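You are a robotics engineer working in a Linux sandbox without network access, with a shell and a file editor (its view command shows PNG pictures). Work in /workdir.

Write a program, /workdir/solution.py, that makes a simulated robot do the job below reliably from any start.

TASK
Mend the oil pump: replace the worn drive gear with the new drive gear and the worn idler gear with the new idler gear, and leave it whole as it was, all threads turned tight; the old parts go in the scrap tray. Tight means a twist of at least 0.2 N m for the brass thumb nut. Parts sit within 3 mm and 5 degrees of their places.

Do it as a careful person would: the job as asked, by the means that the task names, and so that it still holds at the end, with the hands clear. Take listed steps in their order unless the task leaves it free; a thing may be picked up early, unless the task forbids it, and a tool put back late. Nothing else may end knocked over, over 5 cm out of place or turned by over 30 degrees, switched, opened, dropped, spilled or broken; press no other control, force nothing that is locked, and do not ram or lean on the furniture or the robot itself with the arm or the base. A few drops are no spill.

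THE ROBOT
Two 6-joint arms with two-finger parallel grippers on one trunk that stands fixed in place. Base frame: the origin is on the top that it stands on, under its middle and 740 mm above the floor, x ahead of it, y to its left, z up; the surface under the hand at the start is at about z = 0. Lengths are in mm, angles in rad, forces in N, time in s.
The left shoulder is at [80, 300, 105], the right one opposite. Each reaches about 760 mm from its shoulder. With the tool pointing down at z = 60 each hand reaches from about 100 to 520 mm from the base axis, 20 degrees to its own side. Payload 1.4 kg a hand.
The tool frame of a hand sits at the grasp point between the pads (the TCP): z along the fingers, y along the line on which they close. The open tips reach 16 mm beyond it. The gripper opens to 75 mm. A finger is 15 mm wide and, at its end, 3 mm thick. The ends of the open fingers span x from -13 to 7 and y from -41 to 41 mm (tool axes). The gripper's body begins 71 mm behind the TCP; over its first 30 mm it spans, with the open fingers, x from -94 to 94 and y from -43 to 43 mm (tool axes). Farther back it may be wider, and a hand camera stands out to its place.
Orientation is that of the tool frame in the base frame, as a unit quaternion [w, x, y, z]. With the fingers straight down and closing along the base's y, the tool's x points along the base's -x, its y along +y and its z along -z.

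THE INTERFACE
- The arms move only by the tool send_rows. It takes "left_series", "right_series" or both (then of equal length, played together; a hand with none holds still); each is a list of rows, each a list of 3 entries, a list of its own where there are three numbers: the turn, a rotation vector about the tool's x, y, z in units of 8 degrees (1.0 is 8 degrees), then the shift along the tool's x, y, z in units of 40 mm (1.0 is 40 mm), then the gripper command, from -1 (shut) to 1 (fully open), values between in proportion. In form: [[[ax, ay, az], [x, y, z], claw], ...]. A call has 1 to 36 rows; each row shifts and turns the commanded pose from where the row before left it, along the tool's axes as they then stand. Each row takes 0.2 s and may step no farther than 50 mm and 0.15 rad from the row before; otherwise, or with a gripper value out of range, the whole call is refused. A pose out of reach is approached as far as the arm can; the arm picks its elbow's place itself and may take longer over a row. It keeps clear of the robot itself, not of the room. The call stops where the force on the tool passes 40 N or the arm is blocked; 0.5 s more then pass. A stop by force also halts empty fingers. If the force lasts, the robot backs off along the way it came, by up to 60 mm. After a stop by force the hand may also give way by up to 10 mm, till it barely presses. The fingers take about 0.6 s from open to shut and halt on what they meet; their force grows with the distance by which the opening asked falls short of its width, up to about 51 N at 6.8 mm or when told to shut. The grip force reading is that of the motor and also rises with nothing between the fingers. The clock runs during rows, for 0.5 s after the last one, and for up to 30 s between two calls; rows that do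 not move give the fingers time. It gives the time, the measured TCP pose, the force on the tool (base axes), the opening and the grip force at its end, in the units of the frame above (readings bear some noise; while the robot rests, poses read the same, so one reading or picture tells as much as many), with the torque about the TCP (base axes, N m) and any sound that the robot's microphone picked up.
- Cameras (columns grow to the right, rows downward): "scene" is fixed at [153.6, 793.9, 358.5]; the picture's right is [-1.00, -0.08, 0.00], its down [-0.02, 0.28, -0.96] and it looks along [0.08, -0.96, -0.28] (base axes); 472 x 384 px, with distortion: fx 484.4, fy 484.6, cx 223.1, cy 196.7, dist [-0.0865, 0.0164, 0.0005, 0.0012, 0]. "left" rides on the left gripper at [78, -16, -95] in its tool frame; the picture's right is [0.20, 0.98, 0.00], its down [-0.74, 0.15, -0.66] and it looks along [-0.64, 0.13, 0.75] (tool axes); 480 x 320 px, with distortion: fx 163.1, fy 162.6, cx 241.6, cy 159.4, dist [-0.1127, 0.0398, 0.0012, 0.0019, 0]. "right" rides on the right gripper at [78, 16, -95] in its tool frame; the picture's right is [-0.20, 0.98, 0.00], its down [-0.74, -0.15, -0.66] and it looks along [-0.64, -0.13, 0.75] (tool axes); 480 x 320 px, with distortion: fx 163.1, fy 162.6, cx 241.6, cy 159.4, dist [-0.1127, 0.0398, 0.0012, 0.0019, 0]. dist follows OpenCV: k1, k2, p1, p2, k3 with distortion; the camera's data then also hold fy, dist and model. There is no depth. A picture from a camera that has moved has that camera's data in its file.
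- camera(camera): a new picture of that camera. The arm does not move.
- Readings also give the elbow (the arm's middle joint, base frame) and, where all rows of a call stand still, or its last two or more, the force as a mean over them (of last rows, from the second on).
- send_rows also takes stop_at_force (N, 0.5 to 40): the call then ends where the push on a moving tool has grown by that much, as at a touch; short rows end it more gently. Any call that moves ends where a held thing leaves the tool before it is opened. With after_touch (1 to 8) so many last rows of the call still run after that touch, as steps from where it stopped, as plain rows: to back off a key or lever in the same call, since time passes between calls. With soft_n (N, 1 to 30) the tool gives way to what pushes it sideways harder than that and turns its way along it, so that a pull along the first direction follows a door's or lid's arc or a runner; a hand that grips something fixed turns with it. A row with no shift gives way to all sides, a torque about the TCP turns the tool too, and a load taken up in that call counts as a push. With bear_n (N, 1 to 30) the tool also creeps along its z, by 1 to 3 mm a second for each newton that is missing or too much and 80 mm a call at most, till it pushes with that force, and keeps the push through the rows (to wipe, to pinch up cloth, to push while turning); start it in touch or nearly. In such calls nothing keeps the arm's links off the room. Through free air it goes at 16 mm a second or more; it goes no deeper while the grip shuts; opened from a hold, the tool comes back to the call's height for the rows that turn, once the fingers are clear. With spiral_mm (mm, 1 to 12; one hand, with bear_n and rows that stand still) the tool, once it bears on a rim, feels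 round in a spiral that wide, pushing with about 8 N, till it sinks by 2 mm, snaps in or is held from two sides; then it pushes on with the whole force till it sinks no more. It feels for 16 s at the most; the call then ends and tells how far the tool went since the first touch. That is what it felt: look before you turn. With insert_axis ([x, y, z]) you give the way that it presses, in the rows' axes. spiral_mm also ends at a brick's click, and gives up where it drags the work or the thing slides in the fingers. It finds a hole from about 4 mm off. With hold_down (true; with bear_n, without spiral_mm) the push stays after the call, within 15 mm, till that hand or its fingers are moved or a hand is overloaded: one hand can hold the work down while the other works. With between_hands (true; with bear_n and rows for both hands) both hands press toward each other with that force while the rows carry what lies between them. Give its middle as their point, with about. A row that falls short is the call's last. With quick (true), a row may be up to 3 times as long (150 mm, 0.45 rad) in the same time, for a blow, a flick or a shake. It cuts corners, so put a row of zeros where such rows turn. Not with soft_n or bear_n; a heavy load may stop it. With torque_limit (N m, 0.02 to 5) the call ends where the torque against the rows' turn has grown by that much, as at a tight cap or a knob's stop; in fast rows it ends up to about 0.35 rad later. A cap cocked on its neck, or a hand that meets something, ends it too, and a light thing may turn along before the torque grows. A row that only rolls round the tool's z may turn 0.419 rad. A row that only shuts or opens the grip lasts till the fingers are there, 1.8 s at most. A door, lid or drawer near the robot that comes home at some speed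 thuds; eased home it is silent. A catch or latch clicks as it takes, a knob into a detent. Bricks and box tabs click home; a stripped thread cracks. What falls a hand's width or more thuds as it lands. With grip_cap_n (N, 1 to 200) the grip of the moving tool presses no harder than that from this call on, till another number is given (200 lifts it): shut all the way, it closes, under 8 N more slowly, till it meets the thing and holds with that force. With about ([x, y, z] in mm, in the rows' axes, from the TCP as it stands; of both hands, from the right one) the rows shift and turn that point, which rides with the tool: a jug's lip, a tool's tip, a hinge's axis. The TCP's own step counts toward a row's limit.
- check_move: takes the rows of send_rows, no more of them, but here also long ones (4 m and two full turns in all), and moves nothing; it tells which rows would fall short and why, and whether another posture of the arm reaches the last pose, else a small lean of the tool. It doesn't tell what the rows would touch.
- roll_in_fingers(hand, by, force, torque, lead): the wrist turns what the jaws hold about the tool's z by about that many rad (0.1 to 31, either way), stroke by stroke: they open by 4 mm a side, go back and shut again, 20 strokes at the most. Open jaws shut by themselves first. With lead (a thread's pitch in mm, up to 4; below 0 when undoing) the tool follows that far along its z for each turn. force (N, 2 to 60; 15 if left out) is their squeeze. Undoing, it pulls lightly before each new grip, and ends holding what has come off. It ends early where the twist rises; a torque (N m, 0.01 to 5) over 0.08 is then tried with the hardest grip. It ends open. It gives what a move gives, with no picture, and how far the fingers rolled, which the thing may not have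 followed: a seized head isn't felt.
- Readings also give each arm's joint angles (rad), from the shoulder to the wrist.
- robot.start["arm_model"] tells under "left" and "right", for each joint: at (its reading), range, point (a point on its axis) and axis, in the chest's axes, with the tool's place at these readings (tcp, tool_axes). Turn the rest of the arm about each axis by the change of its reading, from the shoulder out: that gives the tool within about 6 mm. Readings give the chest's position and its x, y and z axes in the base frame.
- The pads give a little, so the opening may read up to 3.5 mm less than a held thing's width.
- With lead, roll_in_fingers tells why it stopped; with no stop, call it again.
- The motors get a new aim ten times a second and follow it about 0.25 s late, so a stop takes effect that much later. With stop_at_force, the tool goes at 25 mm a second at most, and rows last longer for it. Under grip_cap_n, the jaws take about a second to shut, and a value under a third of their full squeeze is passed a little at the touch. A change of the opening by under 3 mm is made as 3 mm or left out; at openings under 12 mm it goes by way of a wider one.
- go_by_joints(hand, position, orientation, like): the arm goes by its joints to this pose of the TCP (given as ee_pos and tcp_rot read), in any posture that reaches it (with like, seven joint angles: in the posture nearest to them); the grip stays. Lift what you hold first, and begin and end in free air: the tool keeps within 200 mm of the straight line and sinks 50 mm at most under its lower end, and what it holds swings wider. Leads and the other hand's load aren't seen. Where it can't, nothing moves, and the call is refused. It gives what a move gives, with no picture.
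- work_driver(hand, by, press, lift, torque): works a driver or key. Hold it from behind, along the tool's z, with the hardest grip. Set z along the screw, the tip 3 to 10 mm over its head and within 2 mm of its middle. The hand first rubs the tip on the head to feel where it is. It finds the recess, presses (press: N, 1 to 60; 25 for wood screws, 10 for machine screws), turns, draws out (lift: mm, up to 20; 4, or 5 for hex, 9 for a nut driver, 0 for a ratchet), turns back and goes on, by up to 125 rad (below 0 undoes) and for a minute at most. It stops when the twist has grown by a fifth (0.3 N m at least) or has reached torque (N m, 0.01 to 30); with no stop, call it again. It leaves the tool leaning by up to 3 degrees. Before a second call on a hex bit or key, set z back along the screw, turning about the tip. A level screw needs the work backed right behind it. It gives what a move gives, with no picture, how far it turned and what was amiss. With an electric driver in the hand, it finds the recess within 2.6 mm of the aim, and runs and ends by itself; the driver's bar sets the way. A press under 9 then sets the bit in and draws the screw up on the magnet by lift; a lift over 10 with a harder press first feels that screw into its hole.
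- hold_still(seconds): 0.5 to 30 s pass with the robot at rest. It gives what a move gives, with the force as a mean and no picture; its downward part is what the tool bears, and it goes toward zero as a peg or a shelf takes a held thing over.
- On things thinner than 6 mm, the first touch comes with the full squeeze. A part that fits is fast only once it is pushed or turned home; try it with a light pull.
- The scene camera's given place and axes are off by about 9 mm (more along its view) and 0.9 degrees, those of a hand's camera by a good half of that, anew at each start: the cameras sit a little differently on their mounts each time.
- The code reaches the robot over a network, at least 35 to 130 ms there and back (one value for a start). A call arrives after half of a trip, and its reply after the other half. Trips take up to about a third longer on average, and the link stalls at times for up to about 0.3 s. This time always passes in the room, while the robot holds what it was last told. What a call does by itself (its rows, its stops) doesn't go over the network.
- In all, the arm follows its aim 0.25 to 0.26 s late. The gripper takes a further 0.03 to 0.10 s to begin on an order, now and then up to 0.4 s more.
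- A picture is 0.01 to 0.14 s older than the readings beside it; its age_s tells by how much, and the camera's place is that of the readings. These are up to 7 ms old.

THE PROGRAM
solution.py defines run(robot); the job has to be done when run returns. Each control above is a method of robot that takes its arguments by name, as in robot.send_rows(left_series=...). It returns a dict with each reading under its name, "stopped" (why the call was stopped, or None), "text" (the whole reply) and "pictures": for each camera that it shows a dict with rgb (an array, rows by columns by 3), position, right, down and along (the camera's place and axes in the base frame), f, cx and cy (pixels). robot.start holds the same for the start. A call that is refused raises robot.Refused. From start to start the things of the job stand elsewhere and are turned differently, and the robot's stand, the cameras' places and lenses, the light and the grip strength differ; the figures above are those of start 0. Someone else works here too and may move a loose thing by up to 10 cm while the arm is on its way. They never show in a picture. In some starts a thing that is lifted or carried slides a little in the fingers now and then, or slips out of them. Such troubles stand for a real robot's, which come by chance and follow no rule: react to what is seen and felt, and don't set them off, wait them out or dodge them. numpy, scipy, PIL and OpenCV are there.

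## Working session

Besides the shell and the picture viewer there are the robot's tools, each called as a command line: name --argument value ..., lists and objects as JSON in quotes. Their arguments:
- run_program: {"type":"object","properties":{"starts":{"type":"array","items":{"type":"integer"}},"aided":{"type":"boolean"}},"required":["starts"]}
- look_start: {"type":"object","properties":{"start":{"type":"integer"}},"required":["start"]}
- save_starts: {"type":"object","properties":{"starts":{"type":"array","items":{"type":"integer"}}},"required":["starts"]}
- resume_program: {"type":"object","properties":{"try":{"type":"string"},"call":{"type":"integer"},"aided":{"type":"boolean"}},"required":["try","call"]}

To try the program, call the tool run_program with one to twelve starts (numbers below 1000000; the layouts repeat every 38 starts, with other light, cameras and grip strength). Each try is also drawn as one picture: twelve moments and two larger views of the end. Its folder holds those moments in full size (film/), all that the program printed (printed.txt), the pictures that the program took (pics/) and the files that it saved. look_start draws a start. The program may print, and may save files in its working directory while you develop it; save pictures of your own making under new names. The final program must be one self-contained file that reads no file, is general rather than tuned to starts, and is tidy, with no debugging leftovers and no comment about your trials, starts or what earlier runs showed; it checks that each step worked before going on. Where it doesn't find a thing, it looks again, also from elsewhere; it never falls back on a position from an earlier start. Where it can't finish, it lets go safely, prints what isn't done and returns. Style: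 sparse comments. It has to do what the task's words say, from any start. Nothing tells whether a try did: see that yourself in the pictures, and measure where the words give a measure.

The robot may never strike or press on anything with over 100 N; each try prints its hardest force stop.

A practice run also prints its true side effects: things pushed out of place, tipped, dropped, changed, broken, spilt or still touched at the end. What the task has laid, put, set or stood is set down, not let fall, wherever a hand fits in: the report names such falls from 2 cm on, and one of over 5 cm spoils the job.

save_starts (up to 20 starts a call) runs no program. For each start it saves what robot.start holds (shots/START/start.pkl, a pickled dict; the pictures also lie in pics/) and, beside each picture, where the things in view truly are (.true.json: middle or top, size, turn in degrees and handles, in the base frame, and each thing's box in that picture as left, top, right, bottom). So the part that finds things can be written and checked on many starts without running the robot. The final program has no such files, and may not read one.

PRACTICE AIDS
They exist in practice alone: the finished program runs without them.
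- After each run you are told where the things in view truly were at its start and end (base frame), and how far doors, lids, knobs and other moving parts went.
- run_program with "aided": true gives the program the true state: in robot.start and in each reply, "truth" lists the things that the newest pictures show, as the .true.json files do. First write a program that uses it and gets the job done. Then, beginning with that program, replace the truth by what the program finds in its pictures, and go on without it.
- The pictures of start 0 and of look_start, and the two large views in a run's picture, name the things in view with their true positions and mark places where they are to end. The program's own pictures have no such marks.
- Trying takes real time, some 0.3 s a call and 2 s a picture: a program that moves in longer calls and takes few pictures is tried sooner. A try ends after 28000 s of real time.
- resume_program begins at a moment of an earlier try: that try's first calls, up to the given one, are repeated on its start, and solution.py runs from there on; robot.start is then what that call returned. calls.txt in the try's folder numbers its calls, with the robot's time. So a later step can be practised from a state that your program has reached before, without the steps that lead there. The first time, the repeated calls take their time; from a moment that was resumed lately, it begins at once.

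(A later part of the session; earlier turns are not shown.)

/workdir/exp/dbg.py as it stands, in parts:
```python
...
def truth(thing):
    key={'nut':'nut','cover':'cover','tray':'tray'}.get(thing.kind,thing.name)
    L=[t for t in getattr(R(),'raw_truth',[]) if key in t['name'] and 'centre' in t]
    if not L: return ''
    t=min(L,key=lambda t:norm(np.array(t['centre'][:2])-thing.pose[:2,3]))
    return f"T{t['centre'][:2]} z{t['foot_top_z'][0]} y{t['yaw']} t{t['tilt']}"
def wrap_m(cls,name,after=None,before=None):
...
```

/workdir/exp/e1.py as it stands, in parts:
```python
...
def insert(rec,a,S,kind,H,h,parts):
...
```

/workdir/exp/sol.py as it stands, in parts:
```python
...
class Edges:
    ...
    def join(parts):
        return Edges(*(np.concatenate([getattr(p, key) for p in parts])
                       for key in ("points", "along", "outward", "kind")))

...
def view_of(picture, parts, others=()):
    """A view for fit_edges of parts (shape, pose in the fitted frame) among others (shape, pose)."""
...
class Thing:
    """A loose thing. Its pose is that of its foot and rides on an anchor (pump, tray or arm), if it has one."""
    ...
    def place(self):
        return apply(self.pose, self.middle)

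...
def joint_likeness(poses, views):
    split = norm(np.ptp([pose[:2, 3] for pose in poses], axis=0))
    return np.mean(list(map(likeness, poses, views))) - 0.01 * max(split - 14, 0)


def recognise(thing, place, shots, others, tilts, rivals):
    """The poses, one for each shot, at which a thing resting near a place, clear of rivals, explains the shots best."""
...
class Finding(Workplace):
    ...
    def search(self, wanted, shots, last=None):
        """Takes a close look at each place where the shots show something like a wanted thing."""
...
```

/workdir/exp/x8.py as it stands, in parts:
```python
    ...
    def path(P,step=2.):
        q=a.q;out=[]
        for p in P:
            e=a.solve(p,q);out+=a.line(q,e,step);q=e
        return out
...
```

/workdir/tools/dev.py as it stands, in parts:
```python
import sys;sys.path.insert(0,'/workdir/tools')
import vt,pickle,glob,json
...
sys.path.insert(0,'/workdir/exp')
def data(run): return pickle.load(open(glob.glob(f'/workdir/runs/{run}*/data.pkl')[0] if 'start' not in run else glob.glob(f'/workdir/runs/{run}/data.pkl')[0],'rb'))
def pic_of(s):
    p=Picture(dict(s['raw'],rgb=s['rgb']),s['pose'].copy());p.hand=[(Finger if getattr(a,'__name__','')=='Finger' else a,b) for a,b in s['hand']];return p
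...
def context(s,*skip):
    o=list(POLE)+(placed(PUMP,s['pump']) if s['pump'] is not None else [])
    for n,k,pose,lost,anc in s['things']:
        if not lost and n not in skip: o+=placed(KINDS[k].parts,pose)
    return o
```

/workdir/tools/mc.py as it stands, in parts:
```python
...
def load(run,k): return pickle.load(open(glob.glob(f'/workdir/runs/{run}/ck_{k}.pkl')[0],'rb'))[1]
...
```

View /workdir/view/a.png

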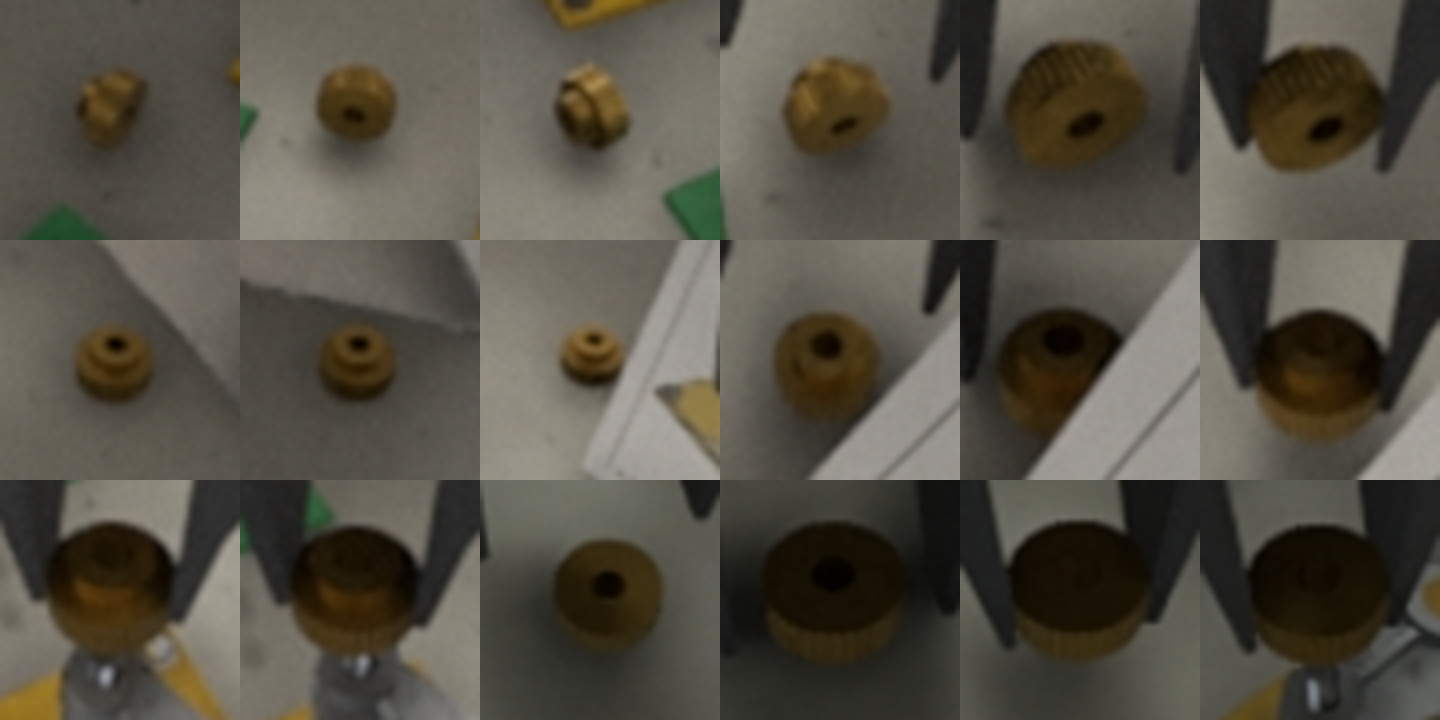

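```bash
cd /workdir && cat src/b_vision.py | sed -n 1,230p; ls runs | sed 's/_start.*//' | uniq -c | tr '\n' ' '; du -sh runs
```

```text
# ---------------------------------------------------------------- pictures and edge fitting

ANY, BRASS, YELLOW_IN, YELLOW_OUT, DARK_IN, RED_IN = range(6)


class Picture:
    """A picture as three maps (light, yellow, red) with its lens and the camera's pose."""

    def __init__(self, raw, pose=None):
        self.rgb = np.asarray(raw["rgb"])
        r, g, b = np.moveaxis(self.rgb.astype(np.float32), 2, 0)
        total = r + g + b + 30
        self.maps = np.dstack([2 * np.sqrt(total / 300), 2 * (r + g - 2 * b) / total, 3 * (r - g) / total])
        self.focal = np.array([raw["f"], raw.get("fy", raw["f"])], float)
        self.centre = np.array([raw["cx"], raw["cy"]], float)
        self.dist = np.array(raw.get("dist", [0] * 5), float)
        self.size = np.array(self.rgb.shape[1::-1])
        if pose is None:
            u, _, v = np.linalg.svd(np.array([raw["right"], raw["down"], raw["along"]]).T)
            pose = frame(raw["position"], u @ v)
        self.pose = pose
        self.hand = []

    @property
    def eye(self):
        return self.pose[:3, 3]

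    @cached_property
    def grain(self):
        """The direction across the edge at each pixel, as a doubled angle; short where the picture is plain."""
        down, right = np.gradient(cv2.GaussianBlur(self.maps, (0, 0), 0.6), axis=(0, 1))
        xx, yy, xy = (right * right).sum(2), (down * down).sum(2), (right * down).sum(2)
        return np.dstack([xx - yy, 2 * xy]) / (xx + yy + 3 * np.percentile(xx + yy, 30) + 0.01 ** 2)[..., None]

    def project(self, points):
        """Pixels of points; those behind the camera or far to its side land outside the picture."""
        local = (np.asarray(points, float) - self.eye) @ self.pose[:3, :3]
        depth = np.maximum(local[..., 2], 1e-3)
        x, y = local[..., 0] / depth, local[..., 1] / depth
        k1, k2, p1, p2 = self.dist[:4]
        r = np.minimum(x * x + y * y, 4.0)
        s = 1 + k1 * r + k2 * r * r
        bent = np.stack([x * s + 2 * p1 * x * y + p2 * r + 2 * p2 * np.minimum(x * x, 4),
                         y * s + 2 * p2 * x * y + p1 * r + 2 * p1 * np.minimum(y * y, 4)], -1)
        pixels = bent * self.focal + self.centre
        return np.where((local[..., 2:] > 5) & (np.abs(x) + np.abs(y) < 5)[..., None], pixels, -999.0)

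    def rays(self, pixels):
        lens = np.array([[self.focal[0], 0, self.centre[0]], [0, self.focal[1], self.centre[1]], [0, 0, 1]])
        flat = cv2.undistortPointsIter(np.asarray(pixels, float).reshape(-1, 1, 2), lens, self.dist, None, None,
                                       (3, 30, 1e-7)).reshape(-1, 2)
        return np.c_[flat, np.ones(len(flat))] @ self.pose[:3, :3].T

    def on_level(self, pixels, z):
        rays = self.rays(pixels)
        return self.eye + rays * ((z - self.eye[2]) / np.minimum(rays[:, 2], -1e-3))[:, None]

    def shows(self, pixels, border=3):
        return ((pixels > border) & (pixels < self.size - 1 - border)).all(-1)

    def read(self, pixels, image=None):
        image = self.maps if image is None else image
        flat = np.asarray(pixels, np.float32).reshape(-1, 2)
        rows = -(-len(flat) // 1024)
        padded = np.zeros((rows * 1024, 2), np.float32)
        padded[:len(flat)] = flat
        values = cv2.remap(image, padded.reshape(rows, 1024, 2), None, cv2.INTER_LINEAR,
                           borderMode=cv2.BORDER_REPLICATE)
        return values.reshape(rows * 1024, -1)[:len(flat)].reshape(np.shape(pixels)[:-1] + image.shape[2:])

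    def uncovered(self, balls):
        """A map that is 1 where none of the balls (centre, radius) shows."""
        pixels = grid(np.arange(1.5, self.size[1], 4), np.arange(1.5, self.size[0], 4))[..., ::-1]
        centres = balls[:, :3] - self.eye
        reach = (centres ** 2).sum(1) - balls[:, 3] ** 2
        covered = (unit(self.rays(pixels)) @ centres[reach > 0].T > np.sqrt(reach[reach > 0])).any(1)
        free = cv2.erode((~covered).reshape(pixels.shape[:2]).astype(np.float32), np.ones((3, 3)))
        return cv2.resize(free, tuple(self.size))


class Edges:
    """Points on edges, each with the edge's direction (inside to its left) and its kind."""

    def __init__(self, points, along, outward, kind):
        self.points, self.along, self.outward = (np.asarray(a, float) for a in (points, along, outward))
        self.kind = np.broadcast_to(kind, len(self.points))

    @staticmethod
    def join(parts):
        return Edges(*(np.concatenate([getattr(p, key) for p in parts])
                       for key in ("points", "along", "outward", "kind")))

    @staticmethod
    def line(corners, outward, kind, spacing=2.0):
        corners = np.asarray(corners, float)
        length = np.r_[0, np.cumsum(norm(np.diff(corners, axis=0), axis=1))]
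        count = max(1, round(length[-1] / spacing))
        at = (np.arange(count) + 0.5) * length[-1] / count

        def sample(s):
            return np.stack([np.interp(s, length, c) for c in corners.T], -1)

        along = unit(sample(at + 0.3) - sample(at - 0.3))
        out = np.cross(along, UP) if outward is None else np.broadcast_to(outward, along.shape)
        return Edges(sample(at), along, out, kind)

    def __len__(self):
        return len(self.points)

    def __getitem__(self, which):
        return Edges(self.points[which], self.along[which], self.outward[which], self.kind[which])

    def moved(self, pose):
        axes = pose[:3, :3].T
        return Edges(apply(pose, self.points), self.along @ axes, self.outward @ axes, self.kind)

    def in_picture(self, picture):
        """Pixels and outward normals."""
        pixels = picture.project(self.points)
        along = unit(picture.project(self.points + 0.1 * self.along) - pixels)
        normals = along[:, ::-1] * [1, -1]
        side = ((picture.project(self.points + 0.1 * self.outward) - pixels) * normals).sum(1)
        return pixels, normals * np.where(side < 0, -1, 1)[:, None]


def contrast(change, kind):
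    """How much a change of the maps from inside to outside looks like an edge of that kind."""
    light, yellow, red = np.moveaxis(change, -1, 0)
    plain = np.sqrt(light ** 2 + 0.5 * yellow ** 2 + 0.5 * red ** 2)
    return np.select([kind == BRASS, kind == YELLOW_IN, kind == YELLOW_OUT, kind == DARK_IN, kind == RED_IN],
                     [np.maximum(-yellow, 0.5 * plain), -yellow, yellow, light, -red], plain).clip(0)


def seek(picture, pixels, normals, kind, reach):
    """Offset along each normal to the best edge within reach, and that edge's contrast."""
    steps = np.arange(-reach - 1.5, reach + 1.51, 0.5)
    line = pixels[:, None] + steps[:, None] * normals[:, None]
    across = 0.7 * normals[:, None, ::-1] * [1, -1]
    profile = (picture.read(line - across) + picture.read(line + across)) / 2
    strength = contrast(profile[:, 4:] - profile[:, :-4], kind[:, None])
    before, here, after = strength[:, :-2], strength[:, 1:-1], strength[:, 2:]
    steps = steps[3:-3]
    peaks = np.where((here >= before) & (here > after), here, 0)
    best = (np.sqrt(peaks) * np.exp(-0.5 * (steps / reach) ** 2)).argmax(1)
    rows = np.arange(len(best))
    before, here, after = before[rows, best], here[rows, best], after[rows, best]
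    fine = 0.25 * (after - before) / np.maximum(2 * here - before - after, 1e-6)
    return steps[best] + fine.clip(-0.3, 0.3), peaks[rows, best]


class Fit:
    """A fitted pose, the information on it (as of nudged) and the share of its edges that were found."""

    def __init__(self, pose, information, support, count):
        self.pose, self.information, self.support, self.count = pose, information, support, count


def fit_edges(pose, views, spread, reaches=(4, 3, 2, 1.5, 1.5)):
    """Fits a pose to edges. views: (picture, function of the pose that gives the visible edges in its frame).

    spread is the covariance of the first guess.
    """
    guess, prior = pose, inv(spread)
    information, found, count, shown = np.zeros((6, 6)), 0.0, 0, None
    for turn, reach in enumerate(reaches):
        if turn % 2 == 0:
            shown = [edges(pose) for _, edges in views]
        slopes, offsets, weights = [np.zeros((0, 6))], [np.zeros(0)], [np.zeros(0)]
        for (picture, _), local in zip(views, shown):
            if not len(local):
                continue
            edges = local.moved(pose)
            pixels, normals = edges.in_picture(picture)
            offset, strength = seek(picture, pixels, normals, edges.kind, reach)
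            pull = np.stack([((picture.project(edges.points + 0.1 * e) - pixels) * normals).sum(1) / 0.1
                             for e in np.eye(3)], -1)
            slopes.append(np.c_[pull, np.cross(edges.points - pose[:3, 3], pull)])
            offsets.append(offset)
            weights.append((strength / 0.2 - 0.15).clip(0, 1) * picture.shows(pixels))
        slope, offset, weight = np.concatenate(slopes), np.concatenate(offsets), np.concatenate(weights)
        step, back = np.zeros(6), gap(pose, guess)
        for scale in (reach, 0.5 * reach, 0.35 * reach, 0.35 * reach):
            trust = weight / (1 + ((offset - slope @ step) / scale) ** 2) ** 2
            information = (slope.T * trust) @ slope / (0.8 * reach) ** 2
            step = np.linalg.solve(information + prior, (slope.T * trust) @ offset / (0.8 * reach) ** 2 + prior @ back)
        pose = nudged(pose, step)
        count = len(offset)
        found = (np.minimum(3 * weight, 1) * (np.abs(offset - slope @ step) < 0.8)).sum()
    return Fit(pose, information, found / max(count, 1), count)


def doubled(normals):
    x, y = normals.T
    return np.c_[x * x - y * y, 2 * x * y]


def agreement(picture, pixels, normals):
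    return (picture.read(pixels, picture.grain) * doubled(normals)).sum(-1) * picture.shows(pixels)


def likeness(pose, view):
    """How well a picture's edges run along those of a view: near 0 by chance, 1 at best."""
    edges = view[1](pose).moved(pose)
    return agreement(view[0], *edges.in_picture(view[0])).sum() / max(len(edges), 40) if len(edges) else 0.0


def slide(pose, view, reach):
    """The pose, moved across the line of sight by up to reach, at which a view's edges show best."""
    picture, edges = view[0], view[1](pose).moved(pose)
    if len(edges) < 10:
        return pose
    edges = edges[::1 + len(edges) // 300]
    pixels, normals = edges.in_picture(picture)
    middle = edges.points.mean(0)
    centre, depth = picture.project(middle), (middle - picture.eye) @ picture.pose[:3, 2]
    span = int(reach * picture.focal[0] / depth) + 1
    steps = np.linspace(-span, span, min(2 * span + 1, 41))
    shifts = np.array(list(itertools.product(steps, steps)))
    at, across = pixels + shifts[:, None], normals * (0.6 + steps[1] - steps[0])
    strength = contrast(picture.read(at + across) - picture.read(at - across), edges.kind)
    score = (np.minimum(strength, 0.4) * np.where(edges.kind == ANY, 0.6, 1) * picture.shows(at)).sum(1)
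    best = shifts[(score * (1 - 0.1 * (norm(shifts, axis=1) / span) ** 2)).argmax()]
    return shifted(pose, picture.eye + depth * picture.rays(centre + best)[0] - middle)


def spread_of(shift, turn):
    """A covariance from standard deviations in mm and degrees."""
    return np.diag(np.r_[np.broadcast_to(shift, 3), rad(np.broadcast_to(turn, 3))] ** 2 + 1e-12)

      1 002       1 004       1 005       1 006       1 007       1 008       1 009       1 010       1 011       1 012       1 013       1 014       1 015       1 016       1 017       1 018       3 019       1 020       1 021       1 022       1 023       1 024       1 025       1 026       1 027       3 028      10 029       2 030       2 031       4 032       6 033       3 034       1 035       3 036       6 037       4 038       6 039       6 040       7 041 11G	runs
```

```bash
cd /workdir && cat src/c_shapes.py; grep -h "judge.*thumb" runs/03[0-9]*/log.txt runs/04*/log.txt | wc -l; grep "FOUND.*thumb" runs/03[0-9]*/log.txt runs/04*/log.txt | sed 's/array//g; s/NoneType//' | cut -c1-170
```

```text
# ---------------------------------------------------------------- shapes

def disc(radius, x=0.0, y=0.0):
    a = np.linspace(0, 2 * np.pi, 48, endpoint=False)
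    return np.c_[x + radius * np.cos(a), y + radius * np.sin(a)]


def box(x0, x1, y0, y1):
    return np.array([[x0, y0], [x1, y0], [x1, y1], [x0, y1]], float)


def hull(*outlines):
    return cv2.convexHull(np.vstack(outlines).astype(np.float32))[:, 0].astype(float)


def rim(outline, z, kind=ANY, spacing=2.0):
    closed = np.vstack([outline, outline[:1]])
    return Edges.line(np.c_[closed, np.full(len(closed), z)], None, kind, spacing)


class Shape:
    """Upright prisms (outline, foot, top, kind of its outline or None), further rims, and holes (outline, floor)."""

    GRID = 0.25

    def __init__(self, prisms, rims=(), holes=(), spacing=1.5):
        self.prisms, self.rims = prisms, list(rims)
        self.ends = [(rim(outline, z, kind, spacing), outward) for outline, foot, top, kind in prisms
                     if kind is not None for z, outward in ((top, 1), (foot, -1))]
        self.solids = [(rim(hull(outline), 0, spacing=6), foot, top) for outline, foot, top, _ in prisms]
        self.hollows = [(rim(outline, 0, spacing=6), floor) for outline, floor in holes]
        self.cloud = np.vstack([side.points + z * UP for side, *ends in self.solids for z in ends])
        corners = np.vstack([p[0] for p in prisms])
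        self.low = np.r_[corners.min(0) - 2, min(p[1] for p in prisms)]
        self.high = np.r_[corners.max(0) + 2, max(p[2] for p in prisms)]
        cells = tuple(np.ceil((self.high - self.low)[1::-1] / self.GRID).astype(int) + 1)
        self.foot, self.top = np.full(cells, 1e3, np.float32), np.full(cells, -1e3, np.float32)
        for outline, foot, top, _ in prisms:
            inside = self.raster(outline)
            self.foot[inside] = np.minimum(self.foot[inside], foot)
            self.top[inside] = np.maximum(self.top[inside], top)
        for outline, floor in holes:
            inside = self.raster(outline)
            self.top[inside] = np.minimum(self.top[inside], floor)
        kernel = cv2.getStructuringElement(cv2.MORPH_ELLIPSE, (5, 5))
        self.top, self.foot = cv2.erode(self.top, kernel) - 0.3, cv2.dilate(self.foot, kernel) - 0.01

    def raster(self, outline):
        mask = np.zeros(self.top.shape, np.uint8)
        cv2.fillPoly(mask, [np.round((outline - self.low[:2]) / self.GRID * 16).astype(np.int32)], 1, shift=4)
        return mask > 0

    def holds(self, points):
        i = ((points[..., 0] - self.low[0]) / self.GRID + 0.5).clip(0, self.top.shape[1] - 1).astype(int)
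        j = ((points[..., 1] - self.low[1]) / self.GRID + 0.5).clip(0, self.top.shape[0] - 1).astype(int)
        return (points[..., 2] < self.top[j, i]) & (points[..., 2] > self.foot[j, i])

    def distance(self, points):
        """About how far points are from the shape, below 0 inside it."""
        def beyond(side):
            return (points @ side.outward.T - (side.points * side.outward).sum(1)).max(1)

        least = np.inf
        for side, foot, top in self.solids:
            across, above = beyond(side), np.maximum(foot - points[:, 2], points[:, 2] - top)
            least = np.minimum(least, np.hypot(across.clip(0), above.clip(0)) + np.maximum(across, above).clip(None, 0))
        for side, floor in self.hollows:
            least = np.maximum(least, np.minimum(-beyond(side), points[:, 2] - floor))
        return least

    def edges(self, eye):
        """Rims, and the upright lines where flanks turn away from the eye."""
        parts = list(self.rims)
        for edges, outward in self.ends:
            flank = ((eye - edges.points) * edges.outward).sum(1) > 0
            face = (eye[2] - edges.points[0, 2]) * outward > 0
            parts.append(edges[flank | face if edges.kind[0] == ANY else flank ^ face])
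        for outline, foot, top, kind in self.prisms:
            if kind is None:
                continue
            sides = np.roll(outline, -1, 0) - outline
            normals = unit(sides[:, ::-1] * [1, -1])
            facing = ((eye[:2] - outline) * normals).sum(1) > 0
            convex = (np.roll(normals, 1, 0) * sides).sum(1) < 0
            for i in np.flatnonzero((facing != np.roll(facing, 1)) & convex):
                ends = [[*outline[i], foot + 0.7], [*outline[i], top - 0.7]]
                parts.append(Edges.line(ends, [*(normals[i] + normals[i - 1]), 0], kind, 1.5))
        return Edges.join(parts)


def clearance(balls, shapes):
    """The least distance from balls (centre, radius) to shapes (shape, pose), up to 40."""
    least = 40.0
    for shape, pose in shapes:
        local = apply(inv(pose), balls[:, :3])
        near = norm(np.maximum(shape.low - local, local - shape.high).clip(0), axis=1) - balls[:, 3] < least
        if near.any():
            least = min(least, (shape.distance(local[near]) - balls[near, 3]).min())
    return least


def hidden(points, eye, shape, pose):
    """Which points a shape at that pose hides from the eye."""
    back = inv(pose)
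    points, eye = apply(back, points), apply(back, eye)
    ray = eye - points
    ray[np.abs(ray) < 1e-6] = 1e-6
    a, b = (shape.low - points) / ray, (shape.high - points) / ray
    enter, leave = np.minimum(a, b).max(1).clip(0), np.maximum(a, b).min(1).clip(None, 1)
    result = np.zeros(len(points), bool)
    through = np.flatnonzero(leave > enter)
    if len(through):
        at = enter[through, None] + (leave - enter)[through, None] * np.linspace(0, 1, 70) ** 1.5
        result[through] = shape.holds(points[through, None] + at[..., None] * ray[through, None]).any(1)
    return result


class Finger:
    """The finger on the +y side of the tool, its pad at y = 0."""

    Z = np.array([14.7, 6.7, -1.3, -7.3, -16.3, -31.3, -43.3, -62.0, -75.0])
    OUTER = np.array([2.68, 4.18, 5.64, 6.48, 9.12, 15.54, 20.5, 27.0, 27.0])
    INNER = np.array([0.0, 0.17, 0.26, 0.69, 1.27, 2.21, 3.07, 4.0, 4.0])
    BACK = np.array([-4.0, -12.3, -19.3, -24.8, -33.2, -46.9, -58.5, -100.0, -100.0])
    FRONT = 6.2
    TIP = np.r_[np.c_[BACK, 0 * Z, Z][:4], [[FRONT, 0, Z[0]]]]
    low, high = np.array([-100.0, -0.5, -75.0]), np.array([8.0, 29.0, 16.0])

    @classmethod
    def holds(cls, points):
        x, y, z = np.moveaxis(points, -1, 0)
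        outer, inner, back = (np.interp(-z, -cls.Z, side) for side in (cls.OUTER, cls.INNER, cls.BACK))
        return (x < cls.FRONT + 1.5) & (x > back - 1.5) & (y > inner - 0.5) & (y < outer + 1.5)

    @classmethod
    def poses(cls, width):
        return [frame([0, side * width / 2, 0], np.diag([1.0, side, 1.0])) for side in (1, -1)]

    @classmethod
    def outline(cls, width, eye):
        """The edges of both fingers against the bench, in the tool's frame."""
        z, parts = cls.Z[:7], []
        for side, pose in zip((1, -1), cls.poses(width)):
            lines = [Edges.line(np.c_[cls.FRONT + 0 * z, cls.OUTER[:7], z], [0, 1, 0], DARK_IN, 1.5),
                     Edges.line([[cls.FRONT, 0.5, z[0]], [cls.FRONT, 2.2, z[0]]], UP, DARK_IN, 0.8)]
            if width / 2 - side * eye[1] > 12:
                lines.append(Edges.line(np.c_[cls.BACK[:7], cls.INNER[:7], z], [0, -1, 0], DARK_IN, 1.5))
            parts.append(Edges.join(lines).moved(pose))
        return Edges.join(parts)


@lru_cache
def hand_balls(width):
    """Balls (centre, radius) that fill the hand, in the tool's frame."""
    parts = [beads([x, -24, -91], [x, 24, -91], 22, 22) for x in (-75, -55, -35, -15)]
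    parts += [beads([-44, 0, -110], [-44, 0, -170], 35, 35), beads([-84, 0, -166], [-44, 0, -240], 45, 45),
              beads([0, 0, -140], [60, 0, -135], 14, 14), beads([90, -22, -110], [90, 22, -110], 20, 20)]
    for z in (14, 11, 8, 4.5, 1, -3, -7, -12, -18, -25, -33, -43, -55, -66):
        outer, inner, back = (np.interp(-z, -Finger.Z, side) for side in (Finger.OUTER, Finger.INNER, Finger.BACK))
        r = (outer - inner) / 2
        row = beads([Finger.FRONT - r, inner + r, z], [max(back, -94) + r, inner + r, z], 1.5 * r, 1.5 * r)
        parts += [carried(at, np.c_[row[:, :3], np.full(len(row), r)]) for at in Finger.poses(width)]
    return np.vstack(parts)


def visible(picture, edges, others):
    """Which of these edges show, with others (shape, pose) and the picture's own hand about."""
    shown = picture.shows(picture.project(edges.points))
    for shape, pose in list(others) + picture.hand:
        index = np.flatnonzero(shown)
        shown[index] = ~hidden(edges.points[index], picture.eye, shape, pose)
    return shown


def view_of(picture, parts, others=()):
    """A view for fit_edges of parts (shape, pose in the fitted frame) among others (shape, pose)."""

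    def edges(pose):
        placed = [(shape, pose @ inner) for shape, inner in parts]
        local = Edges.join([shape.edges(apply(inv(at), picture.eye)).moved(inner)
                            for (shape, at), (_, inner) in zip(placed, parts)])
        local = local[visible(picture, local.moved(pose), placed + list(others))]
        pixels = picture.project(apply(pose, local.points)).round() @ [1, 1000]
        return local[np.sort(np.unique(pixels, return_index=True)[1])]

    return picture, edges

112
runs/035_start12/log.txt:[148 331]  FOUND [('thumb nut', ([200., -44.,  13.]), 179, '', 'T[198.0, -46.0] z8.0 y37.0 t180')]
runs/035_start12/log.txt:[268 630]  FOUND [('thumb nut', ([202., -43.,  16.]), 0, '', 'T[198.0, -46.0] z8.0 y37.0 t180')]
runs/035_start12/log.txt:[322 757]  FOUND [('thumb nut', ([200., -43.,  13.]), 0, '', 'T[198.0, -46.0] z8.0 y37.0 t180')]
runs/035_start12/log.txt:[423 1006]  FOUND [('thumb nut', ([199., -43.,  14.]), 0, '', 'T[198.0, -46.0] z8.0 y37.0 t180')]
runs/035_start12/log.txt:[462 1107]  FOUND [('thumb nut', ([201., -44.,  14.]), 178, '', 'T[198.0, -46.0] z8.0 y37.0 t180')]
runs/037_start11/log.txt:[454 1078]  FOUND [('thumb nut', ([ 162., -121.,    9.]), 179, '', 'T[158.0, -125.0] z0.0 y-4.0 t180')]
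runs/037_start11/log.txt:[842 1752]  FOUND [('thumb nut', ([135., -82.,  16.]), 90, '', 'T[134.0, -85.0] z-3.0 y-72.0 t90')]
runs/037_start11/log.txt:[886 1849]  FOUND [('thumb nut', ([ 195., -211.,    6.]), 180, '', 'T[192.0, -209.0] z0.0 y-46.0 t0')]
runs/037_start11/log.txt:[915 1926]  FOUND [('thumb nut', ([ 195., -210.,    7.]), 179, '', 'T[192.0, -209.0] z0.0 y-46.0 t0')]
runs/037_start11/log.txt:[1010 2071]  FOUND [('thumb nut', ([ 195., -210.,    7.]), 180, '', 'T[192.0, -209.0] z0.0 y-46.0 t0')]
runs/037_start11/log.txt:[1039 2148]  FOUND [('thumb nut', ([ 195., -210.,    6.]), 179, '', 'T[192.0, -209.0] z0.0 y-46.0 t0')]
runs/037_start11/log.txt:[1069 2229]  FOUND [('thumb nut', ([ 195., -210.,    6.]), 179, '', 'T[192.0, -209.0] z0.0 y-46.0 t0')]
runs/037_start7/log.txt:[406 768]  FOUND [('thumb nut', ([ 291., -206.,    6.]), 179, '', 'T[300.0, -197.0] z0.0 y-110.0 t0')]
runs/037_start7/log.txt:[441 852]  FOUND [('thumb nut', ([ 290., -205.,    6.]), 179, '', 'T[300.0, -197.0] z0.0 y-110.0 t0')]
runs/037_start7/log.txt:[476 924]  FOUND [('thumb nut', ([ 291., -206.,    5.]), 179, '', 'T[300.0, -197.0] z0.0 y-110.0 t0')]
runs/037_start7/log.txt:[517 1016]  FOUND [('thumb nut', ([ 291., -206.,    5.]), 180, '', 'T[300.0, -197.0] z0.0 y-110.0 t0')]
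runs/037_start7/log.txt:[550 1085]  FOUND [('thumb nut', ([ 291., -206.,    6.]), 179, '', 'T[300.0, -197.0] z0.0 y-110.0 t0')]
runs/038_start18/log.txt:[144 297]  FOUND [('thumb nut', ([ 61., -21.,   6.]), 177, '', 'T[58.0, -17.0] z0.0 y-150.0 t180')]
runs/038_start18/log.txt:[227 484]  FOUND [('thumb nut', ([400., -68.,  13.]), 90, '', 'T[393.0, -83.0] z0.0 y-158.0 t90')]
runs/038_start21/log.txt:[148 319]  FOUND [('thumb nut', ([142., 278.,  12.]), 1, '', 'T[150.0, 265.0] z0.0 y92.0 t180')]
runs/038_start21/log.txt:[220 469]  FOUND [('thumb nut', ([132., -22.,   5.]), 177, '', 'T[125.0, -34.0] z0.0 y96.0 t180')]
runs/038_start6/log.txt:[147 324]  FOUND [('thumb nut', ([ 304., -111.,   87.]), 3, '', 'T[311.0, -112.0] z78.0 y-35.0 t6')]
runs/038_start6/log.txt:[238 522]  FOUND [('thumb nut', ([ 181., -213.,    4.]), 178, '', 'T[205.0, -140.0] z0.0 y-50.0 t0')]
runs/038_start9/log.txt:[252 536]  FOUND [('thumb nut', ([ 344., -143.,   18.]), 1, '', 'T[359.0, -145.0] z8.0 y35.0 t0')]
runs/039_start11/log.txt:[203 468]  FOUND [('thumb nut', ([201., -64.,  14.]), 178, '', 'T[199.0, -69.0] z0.0 y-31.0 t0')]
runs/039_start11/log.txt:[746 1685]  FOUND [('thumb nut', ([200., -66.,   8.]), 2, '', 'T[199.0, -69.0] z0.0 y-31.0 t0')]
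runs/039_start28/log.txt:[434 830]  FOUND [('thumb nut', ([ 245., -192.,    6.]), 3, '', 'T[236.0, -191.0] z0.0 y-160.0 t0')]
runs/039_start28/log.txt:[520 1027]  FOUND [('thumb nut', ([ 279., -127.,    7.]), 177, '', 'T[271.0, -130.0] z0.0 y-2.0 t0')]
runs/039_start28/log.txt:[551 1096]  FOUND [('thumb nut', ([ 279., -127.,    6.]), 177, '', 'T[271.0, -130.0] z0.0 y-2.0 t0')]
runs/039_start28/log.txt:[579 1174]  FOUND [('thumb nut', ([ 279., -127.,    4.]), 3, '', 'T[271.0, -130.0] z0.0 y-2.0 t0')]
runs/039_start28/log.txt:[629 1274]  FOUND [('thumb nut', ([ 291., -234.,   10.]), 90, '', 'T[282.0, -237.0] z-3.0 y0.0 t90')]
runs/039_start7/log.txt:[360 662]  FOUND [('thumb nut', ([ 284., -197.,    6.]), 5, '', 'T[293.0, -187.0] z0.0 y-103.0 t0')]
runs/039_start7/log.txt:[483 950]  FOUND [('thumb nut', ([ 331., -130.,    6.]), 5, '', 'T[337.0, -118.0] z0.0 y-68.0 t0')]
runs/040_start18/log.txt:[139 305]  FOUND [('thumb nut', ([197.,  44.,  18.]), 1, '', 'T[194.0, 41.0] z8.0 y5.0 t0')]
runs/040_start18/log.txt:[217 489]  FOUND [('thumb nut', ([ 213., -175.,   11.]), 47, '', 'T[203.0, -181.0] z-8.0 y22.0 t46')]
runs/040_start24/log.txt:[141 311]  FOUND [('thumb nut', ([201.,  10.,  19.]), 1, '', 'T[186.0, 7.0] z8.0 y27.0 t0')]
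runs/040_start6/log.txt:[150 332]  FOUND [('thumb nut', ([528., -18.,  12.]), 1, '', 'T[532.0, -16.0] z0.0 y102.0 t0')]
runs/040_start6/log.txt:[224 508]  FOUND [('thumb nut', ([  65., -102.,    7.]), 178, '', 'T[532.0, -16.0] z0.0 y102.0 t0')]
runs/041_start29/log.txt:[349 651]  FOUND [('thumb nut', ([403., 118.,   4.]), 3, '', 'T[402.0, 104.0] z0.0 y-51.0 t0')]
runs/041_start32/log.txt:[382 741]  FOUND [('thumb nut', ([263., 138.,   2.]), 179, '', 'T[269.0, 132.0] z0.0 y-29.0 t180')]
runs/041_start32/log.txt:[425 834]  FOUND [('thumb nut', ([194., 132.,   8.]), 92, '', 'T[204.0, 126.0] z0.0 y93.0 t90')]
runs/041_start32/log.txt:[461 938]  FOUND [('thumb nut', ([273., 153.,  11.]), 3, '', 'T[288.0, 146.0] z-1.0 y99.0 t90')]
runs/041_start32/log.txt:[586 1181]  FOUND [('thumb nut', ([424., 124.,   6.]), 3, '', 'T[431.0, 114.0] z0.0 y-45.0 t176')]
```

```bash
cd /workdir && cat > tools/nuts.py <<'E'
"""Collects recorded shots of nuts with their true tilt."""
import sys;sys.path.insert(0,'/workdir/tools')
from dev import *
import re,os
out=[]
for f in sorted(glob.glob('/workdir/runs/0[34]*/data.pkl')):
    run=f.split('/')[-2]
    if run<'033' or not os.path.exists(f.replace('data.pkl','log.txt')): continue
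    try: d=pickle.load(open(f,'rb'))
    except Exception as e: print(run,e);continue
    S=d['shots'];T={n:r.get('truth') for n,_,_,r in d['log']}
    def truth(i,place):
        L=[t for t in (T.get(S[i]['n']) or []) if 'nut' in t['name'] and 'centre' in t]
        L=[t for t in L if norm(np.array(t['centre'][:2])-place[:2])<28]
        return (L[0]['tilt'],L[0]['foot_top_z'][0]) if L else None
    def slim(s): return {k:s[k] for k in ('rgb','pose','raw','hand','things','pump','tool','width')}
    seen=set()
    for l in open(f.replace('data.pkl','log.txt')):
        m=re.search(r'judge #(\d+) thumb nut \[([^\]]*)\]',l)
        if m and int(m[1]) not in seen:
            i=int(m[1]);seen.add(i);place=np.array(m[2].split(),float)
            t=next((t for t in (truth(k,place) for k in (i,i-1,i-2)) if t),None)
            out.append(dict(kind='judge',run=run,i=i,place=place,truth=t,shots=[slim(s) for s in S[i-2:i+1]]))
        m=re.search(r'(sight|held) #(\d+) (thumb nut)?',l)
        if m:
            i=int(m[2]);s=S[i]
            c=[t for t in s['things'] if t[1]=='nut' and (t[4]=='Arm' if m[1]=='held' else m[3] and t[4]=='NoneType' and not t[3])]
            if not c: continue
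            c=min(c,key=lambda t:norm(t[2][:3,3]-s['tool'][:3,3]));t=truth(i,c[2][:3,3])
            if t: out.append(dict(kind=m[1],run=run,i=i,pose=c[2],truth=t,shots=[slim(s)]))
    print(run,len(out),flush=True)
pickle.dump(out,open('/workdir/exp/nuts.pkl','wb'))
import collections
print(collections.Counter((c['kind'],c['truth'] and round(c['truth'][0]/45)*45) for c in out))
E
python3 tools/nuts.py | tail -3; ls -la exp/nuts.pkl
```

```text
041_start33 631
041_start36 649
Counter({('held', 0): 266, ('sight', 0): 257, ('judge', 0): 28, ('judge', None): 26, ('held', 90): 16, ('sight', 180): 15, ('judge', 180): 15, ('sight', 90): 15, ('held', 180): 5, ('judge', 90): 5, ('judge', 45): 1})
-rw-r--r-- 1 agent agent 369952233 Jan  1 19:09 exp/nuts.pkl
```

```bash
cd /workdir && cat > /tmp/v.py <<'E'
import sys;sys.path.insert(0,'/workdir/tools')
from dev import *
C=pickle.load(open('/workdir/exp/nuts.pkl','rb'))
nut=Thing('n','nut',yellow)
rows=[]
for c in C:
    if c['kind']!='judge' or not c['truth']: continue
    shots=[pic_of(s) for s in c['shots']];others=context(c['shots'][-1],'thumb nut')
    res=[]
    for tilts in ((0,),(180,),(90,)):
        poses=recognise(nut,c['place'],shots,others,tilts,[])
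        views=[view_of(p,NUT,others) for p in shots]
        n=sum(len(v[1](p)) for v,p in zip(views,poses))
        res.append((joint_likeness(poses,views),n,poses))
    c['fits']=[r[2] for r in res]
    print(c['run'],c['i'],c['truth'],' | '.join(f'{r[0]:.2f} {r[1]:3d} ev {(r[0]-.45)*r[1]:4.0f}' for r in res),'WRONG' if [0,180,90][np.argmax([r[0] for r in res])]!=round(c['truth'][0]/90)*90 else '')
    rows.append(c)
pickle.dump(rows,open('/workdir/exp/nuts_j.pkl','wb'))
E
python3 /tmp/v.py
```

```text
035_start12 37 (180, 8.0) 0.56 229 ev   25 | 0.71 338 ev   86 | 0.36 300 ev  -26 
035_start12 40 (0, 87.0) 0.84 269 ev  105 | 0.55 366 ev   35 | 0.66 253 ev   53 
035_start12 48 (180, 8.0) 0.27 155 ev  -29 | 0.61 241 ev   39 | 0.40 163 ev   -9 
035_start12 57 (0, 87.0) 0.35 246 ev  -25 | 0.31 332 ev  -47 | 0.42 267 ev   -9 WRONG
035_start12 75 (180, 8.0) 0.61 202 ev   33 | 0.63 256 ev   45 | 0.40 252 ev  -12 
035_start12 78 (180, 8.0) 0.31 115 ev  -16 | 0.34 309 ev  -34 | 0.32 230 ev  -30 
035_start12 81 (180, 8.0) 0.62 216 ev   36 | 0.63 330 ev   59 | 0.45 242 ev    1 
035_start12 89 (180, 8.0) 0.55 197 ev   19 | 0.62 259 ev   45 | 0.36 264 ev  -25 
035_start12 95 (180, 8.0) 0.34 118 ev  -13 | 0.43 204 ev   -5 | 0.29 146 ev  -23 
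035_start12 109 (0, 87.0) 0.31 227 ev  -33 | 0.32 307 ev  -40 | 0.36 264 ev  -23 WRONG
035_start12 115 (180, 8.0) 0.19 107 ev  -28 | -0.07  45 ev  -24 | 0.42 202 ev   -6 WRONG
035_start12 133 (180, 8.0) 0.40 185 ev   -9 | 0.57 276 ev   32 | 0.42 230 ev   -6 
035_start12 144 (180, 8.0) 0.50 217 ev   10 | 0.68 358 ev   82 | 0.36 290 ev  -26 
037_start11 101 (180, 0.0) 0.87 261 ev  109 | 0.84 406 ev  157 | 0.56 270 ev   29 WRONG
037_start11 138 (180, 0.0) 0.88 262 ev  112 | 0.79 407 ev  139 | 0.54 267 ev   23 WRONG
037_start11 231 (90, -3.0) 0.46 269 ev    3 | 0.46 414 ev    4 | 0.70 268 ev   67 
037_start11 243 (0, 0.0) 0.96 260 ev  133 | 0.66 425 ev   91 | 0.56 278 ev   32 
037_start11 251 (0, 0.0) 0.94 254 ev  125 | 0.66 420 ev   88 | 0.61 265 ev   42 
037_start11 264 (0, 0.0) 0.96 258 ev  132 | 0.67 415 ev   93 | 0.57 288 ev   34 
037_start11 272 (0, 0.0) 0.96 266 ev  136 | 0.66 426 ev   89 | 0.57 280 ev   34 
037_start11 280 (0, 0.0) 0.96 267 ev  136 | 0.67 390 ev   84 | 0.58 274 ev   37 
037_start7 104 (0, 0.0) 0.95 257 ev  129 | 0.69 371 ev   89 | 0.53 256 ev   20 
037_start7 114 (0, 0.0) 0.95 263 ev  132 | 0.71 377 ev   97 | 0.53 265 ev   22 
037_start7 124 (0, 0.0) 0.96 251 ev  129 | 0.69 392 ev   93 | 0.54 268 ev   25 
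037_start7 134 (0, 0.0) 0.94 256 ev  124 | 0.67 404 ev   90 | 0.55 256 ev   25 
037_start7 144 (0, 0.0) 0.95 260 ev  130 | 0.67 408 ev   88 | 0.53 265 ev   22 
038_start18 37 (180, 0.0) 0.74 247 ev   72 | 0.76 355 ev  111 | 0.71 266 ev   70 
038_start18 53 (90, 0.0) 0.54 249 ev   22 | 0.42 361 ev  -12 | 0.73 284 ev   79 
038_start21 40 (180, 0.0) 0.90 251 ev  113 | 0.74 364 ev  104 | 0.47 253 ev    5 WRONG
038_start6 40 (6, 78.0) 0.89 246 ev  108 | 0.55 343 ev   35 | 0.56 230 ev   24 
038_start9 52 (0, 8.0) 0.76 254 ev   78 | 0.50 336 ev   16 | 0.43 203 ev   -3 
039_start11 50 (0, 0.0) 0.93 253 ev  123 | 0.61 364 ev   59 | 0.62 249 ev   42 
039_start11 200 (0, 0.0) 0.93 243 ev  117 | 0.61 338 ev   54 | 0.62 252 ev   44 
039_start28 100 (0, 0.0) 0.95 266 ev  134 | 0.64 355 ev   66 | 0.58 265 ev   33 
039_start28 119 (0, 0.0) 0.94 233 ev  115 | 0.59 358 ev   51 | 0.66 260 ev   54 
039_start28 129 (0, 0.0) 0.94 251 ev  124 | 0.59 372 ev   53 | 0.65 261 ev   51 
039_start28 137 (0, 0.0) 0.95 240 ev  119 | 0.61 348 ev   54 | 0.66 252 ev   53 
039_start28 152 (90, -3.0) 0.46 256 ev    3 | 0.46 348 ev    2 | 0.71 278 ev   71 
039_start7 92 (0, 0.0) 0.94 237 ev  116 | 0.57 340 ev   42 | 0.60 250 ev   37 
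039_start7 115 (0, 0.0) 0.94 238 ev  117 | 0.61 335 ev   55 | 0.62 275 ev   47 
040_start18 37 (0, 8.0) 0.69 248 ev   59 | 0.44 344 ev   -3 | 0.41 214 ev   -8 
040_start18 50 (46, -8.0) 0.52 271 ev   18 | 0.40 368 ev  -17 | 0.48 280 ev    9 WRONG
040_start24 38 (0, 8.0) 0.74 253 ev   73 | 0.25 332 ev  -67 | 0.34 302 ev  -33 
040_start6 37 (0, 87.0) 0.86 256 ev  106 | 0.58 364 ev   46 | 0.60 247 ev   38 
040_start6 40 (0, 0.0) 0.88 203 ev   87 | 0.53 285 ev   22 | 0.71 200 ev   52 
041_start29 87 (0, 0.0) 0.94 245 ev  121 | 0.61 342 ev   55 | 0.66 255 ev   53 
041_start32 98 (180, 0.0) 0.79 235 ev   80 | 0.82 325 ev  119 | 0.63 250 ev   45 
041_start32 110 (90, 0.0) 0.52 258 ev   18 | 0.41 371 ev  -16 | 0.71 250 ev   65 
041_start32 118 (90, -1.0) 0.59 243 ev   33 | 0.50 353 ev   17 | 0.75 264 ev   78 
```

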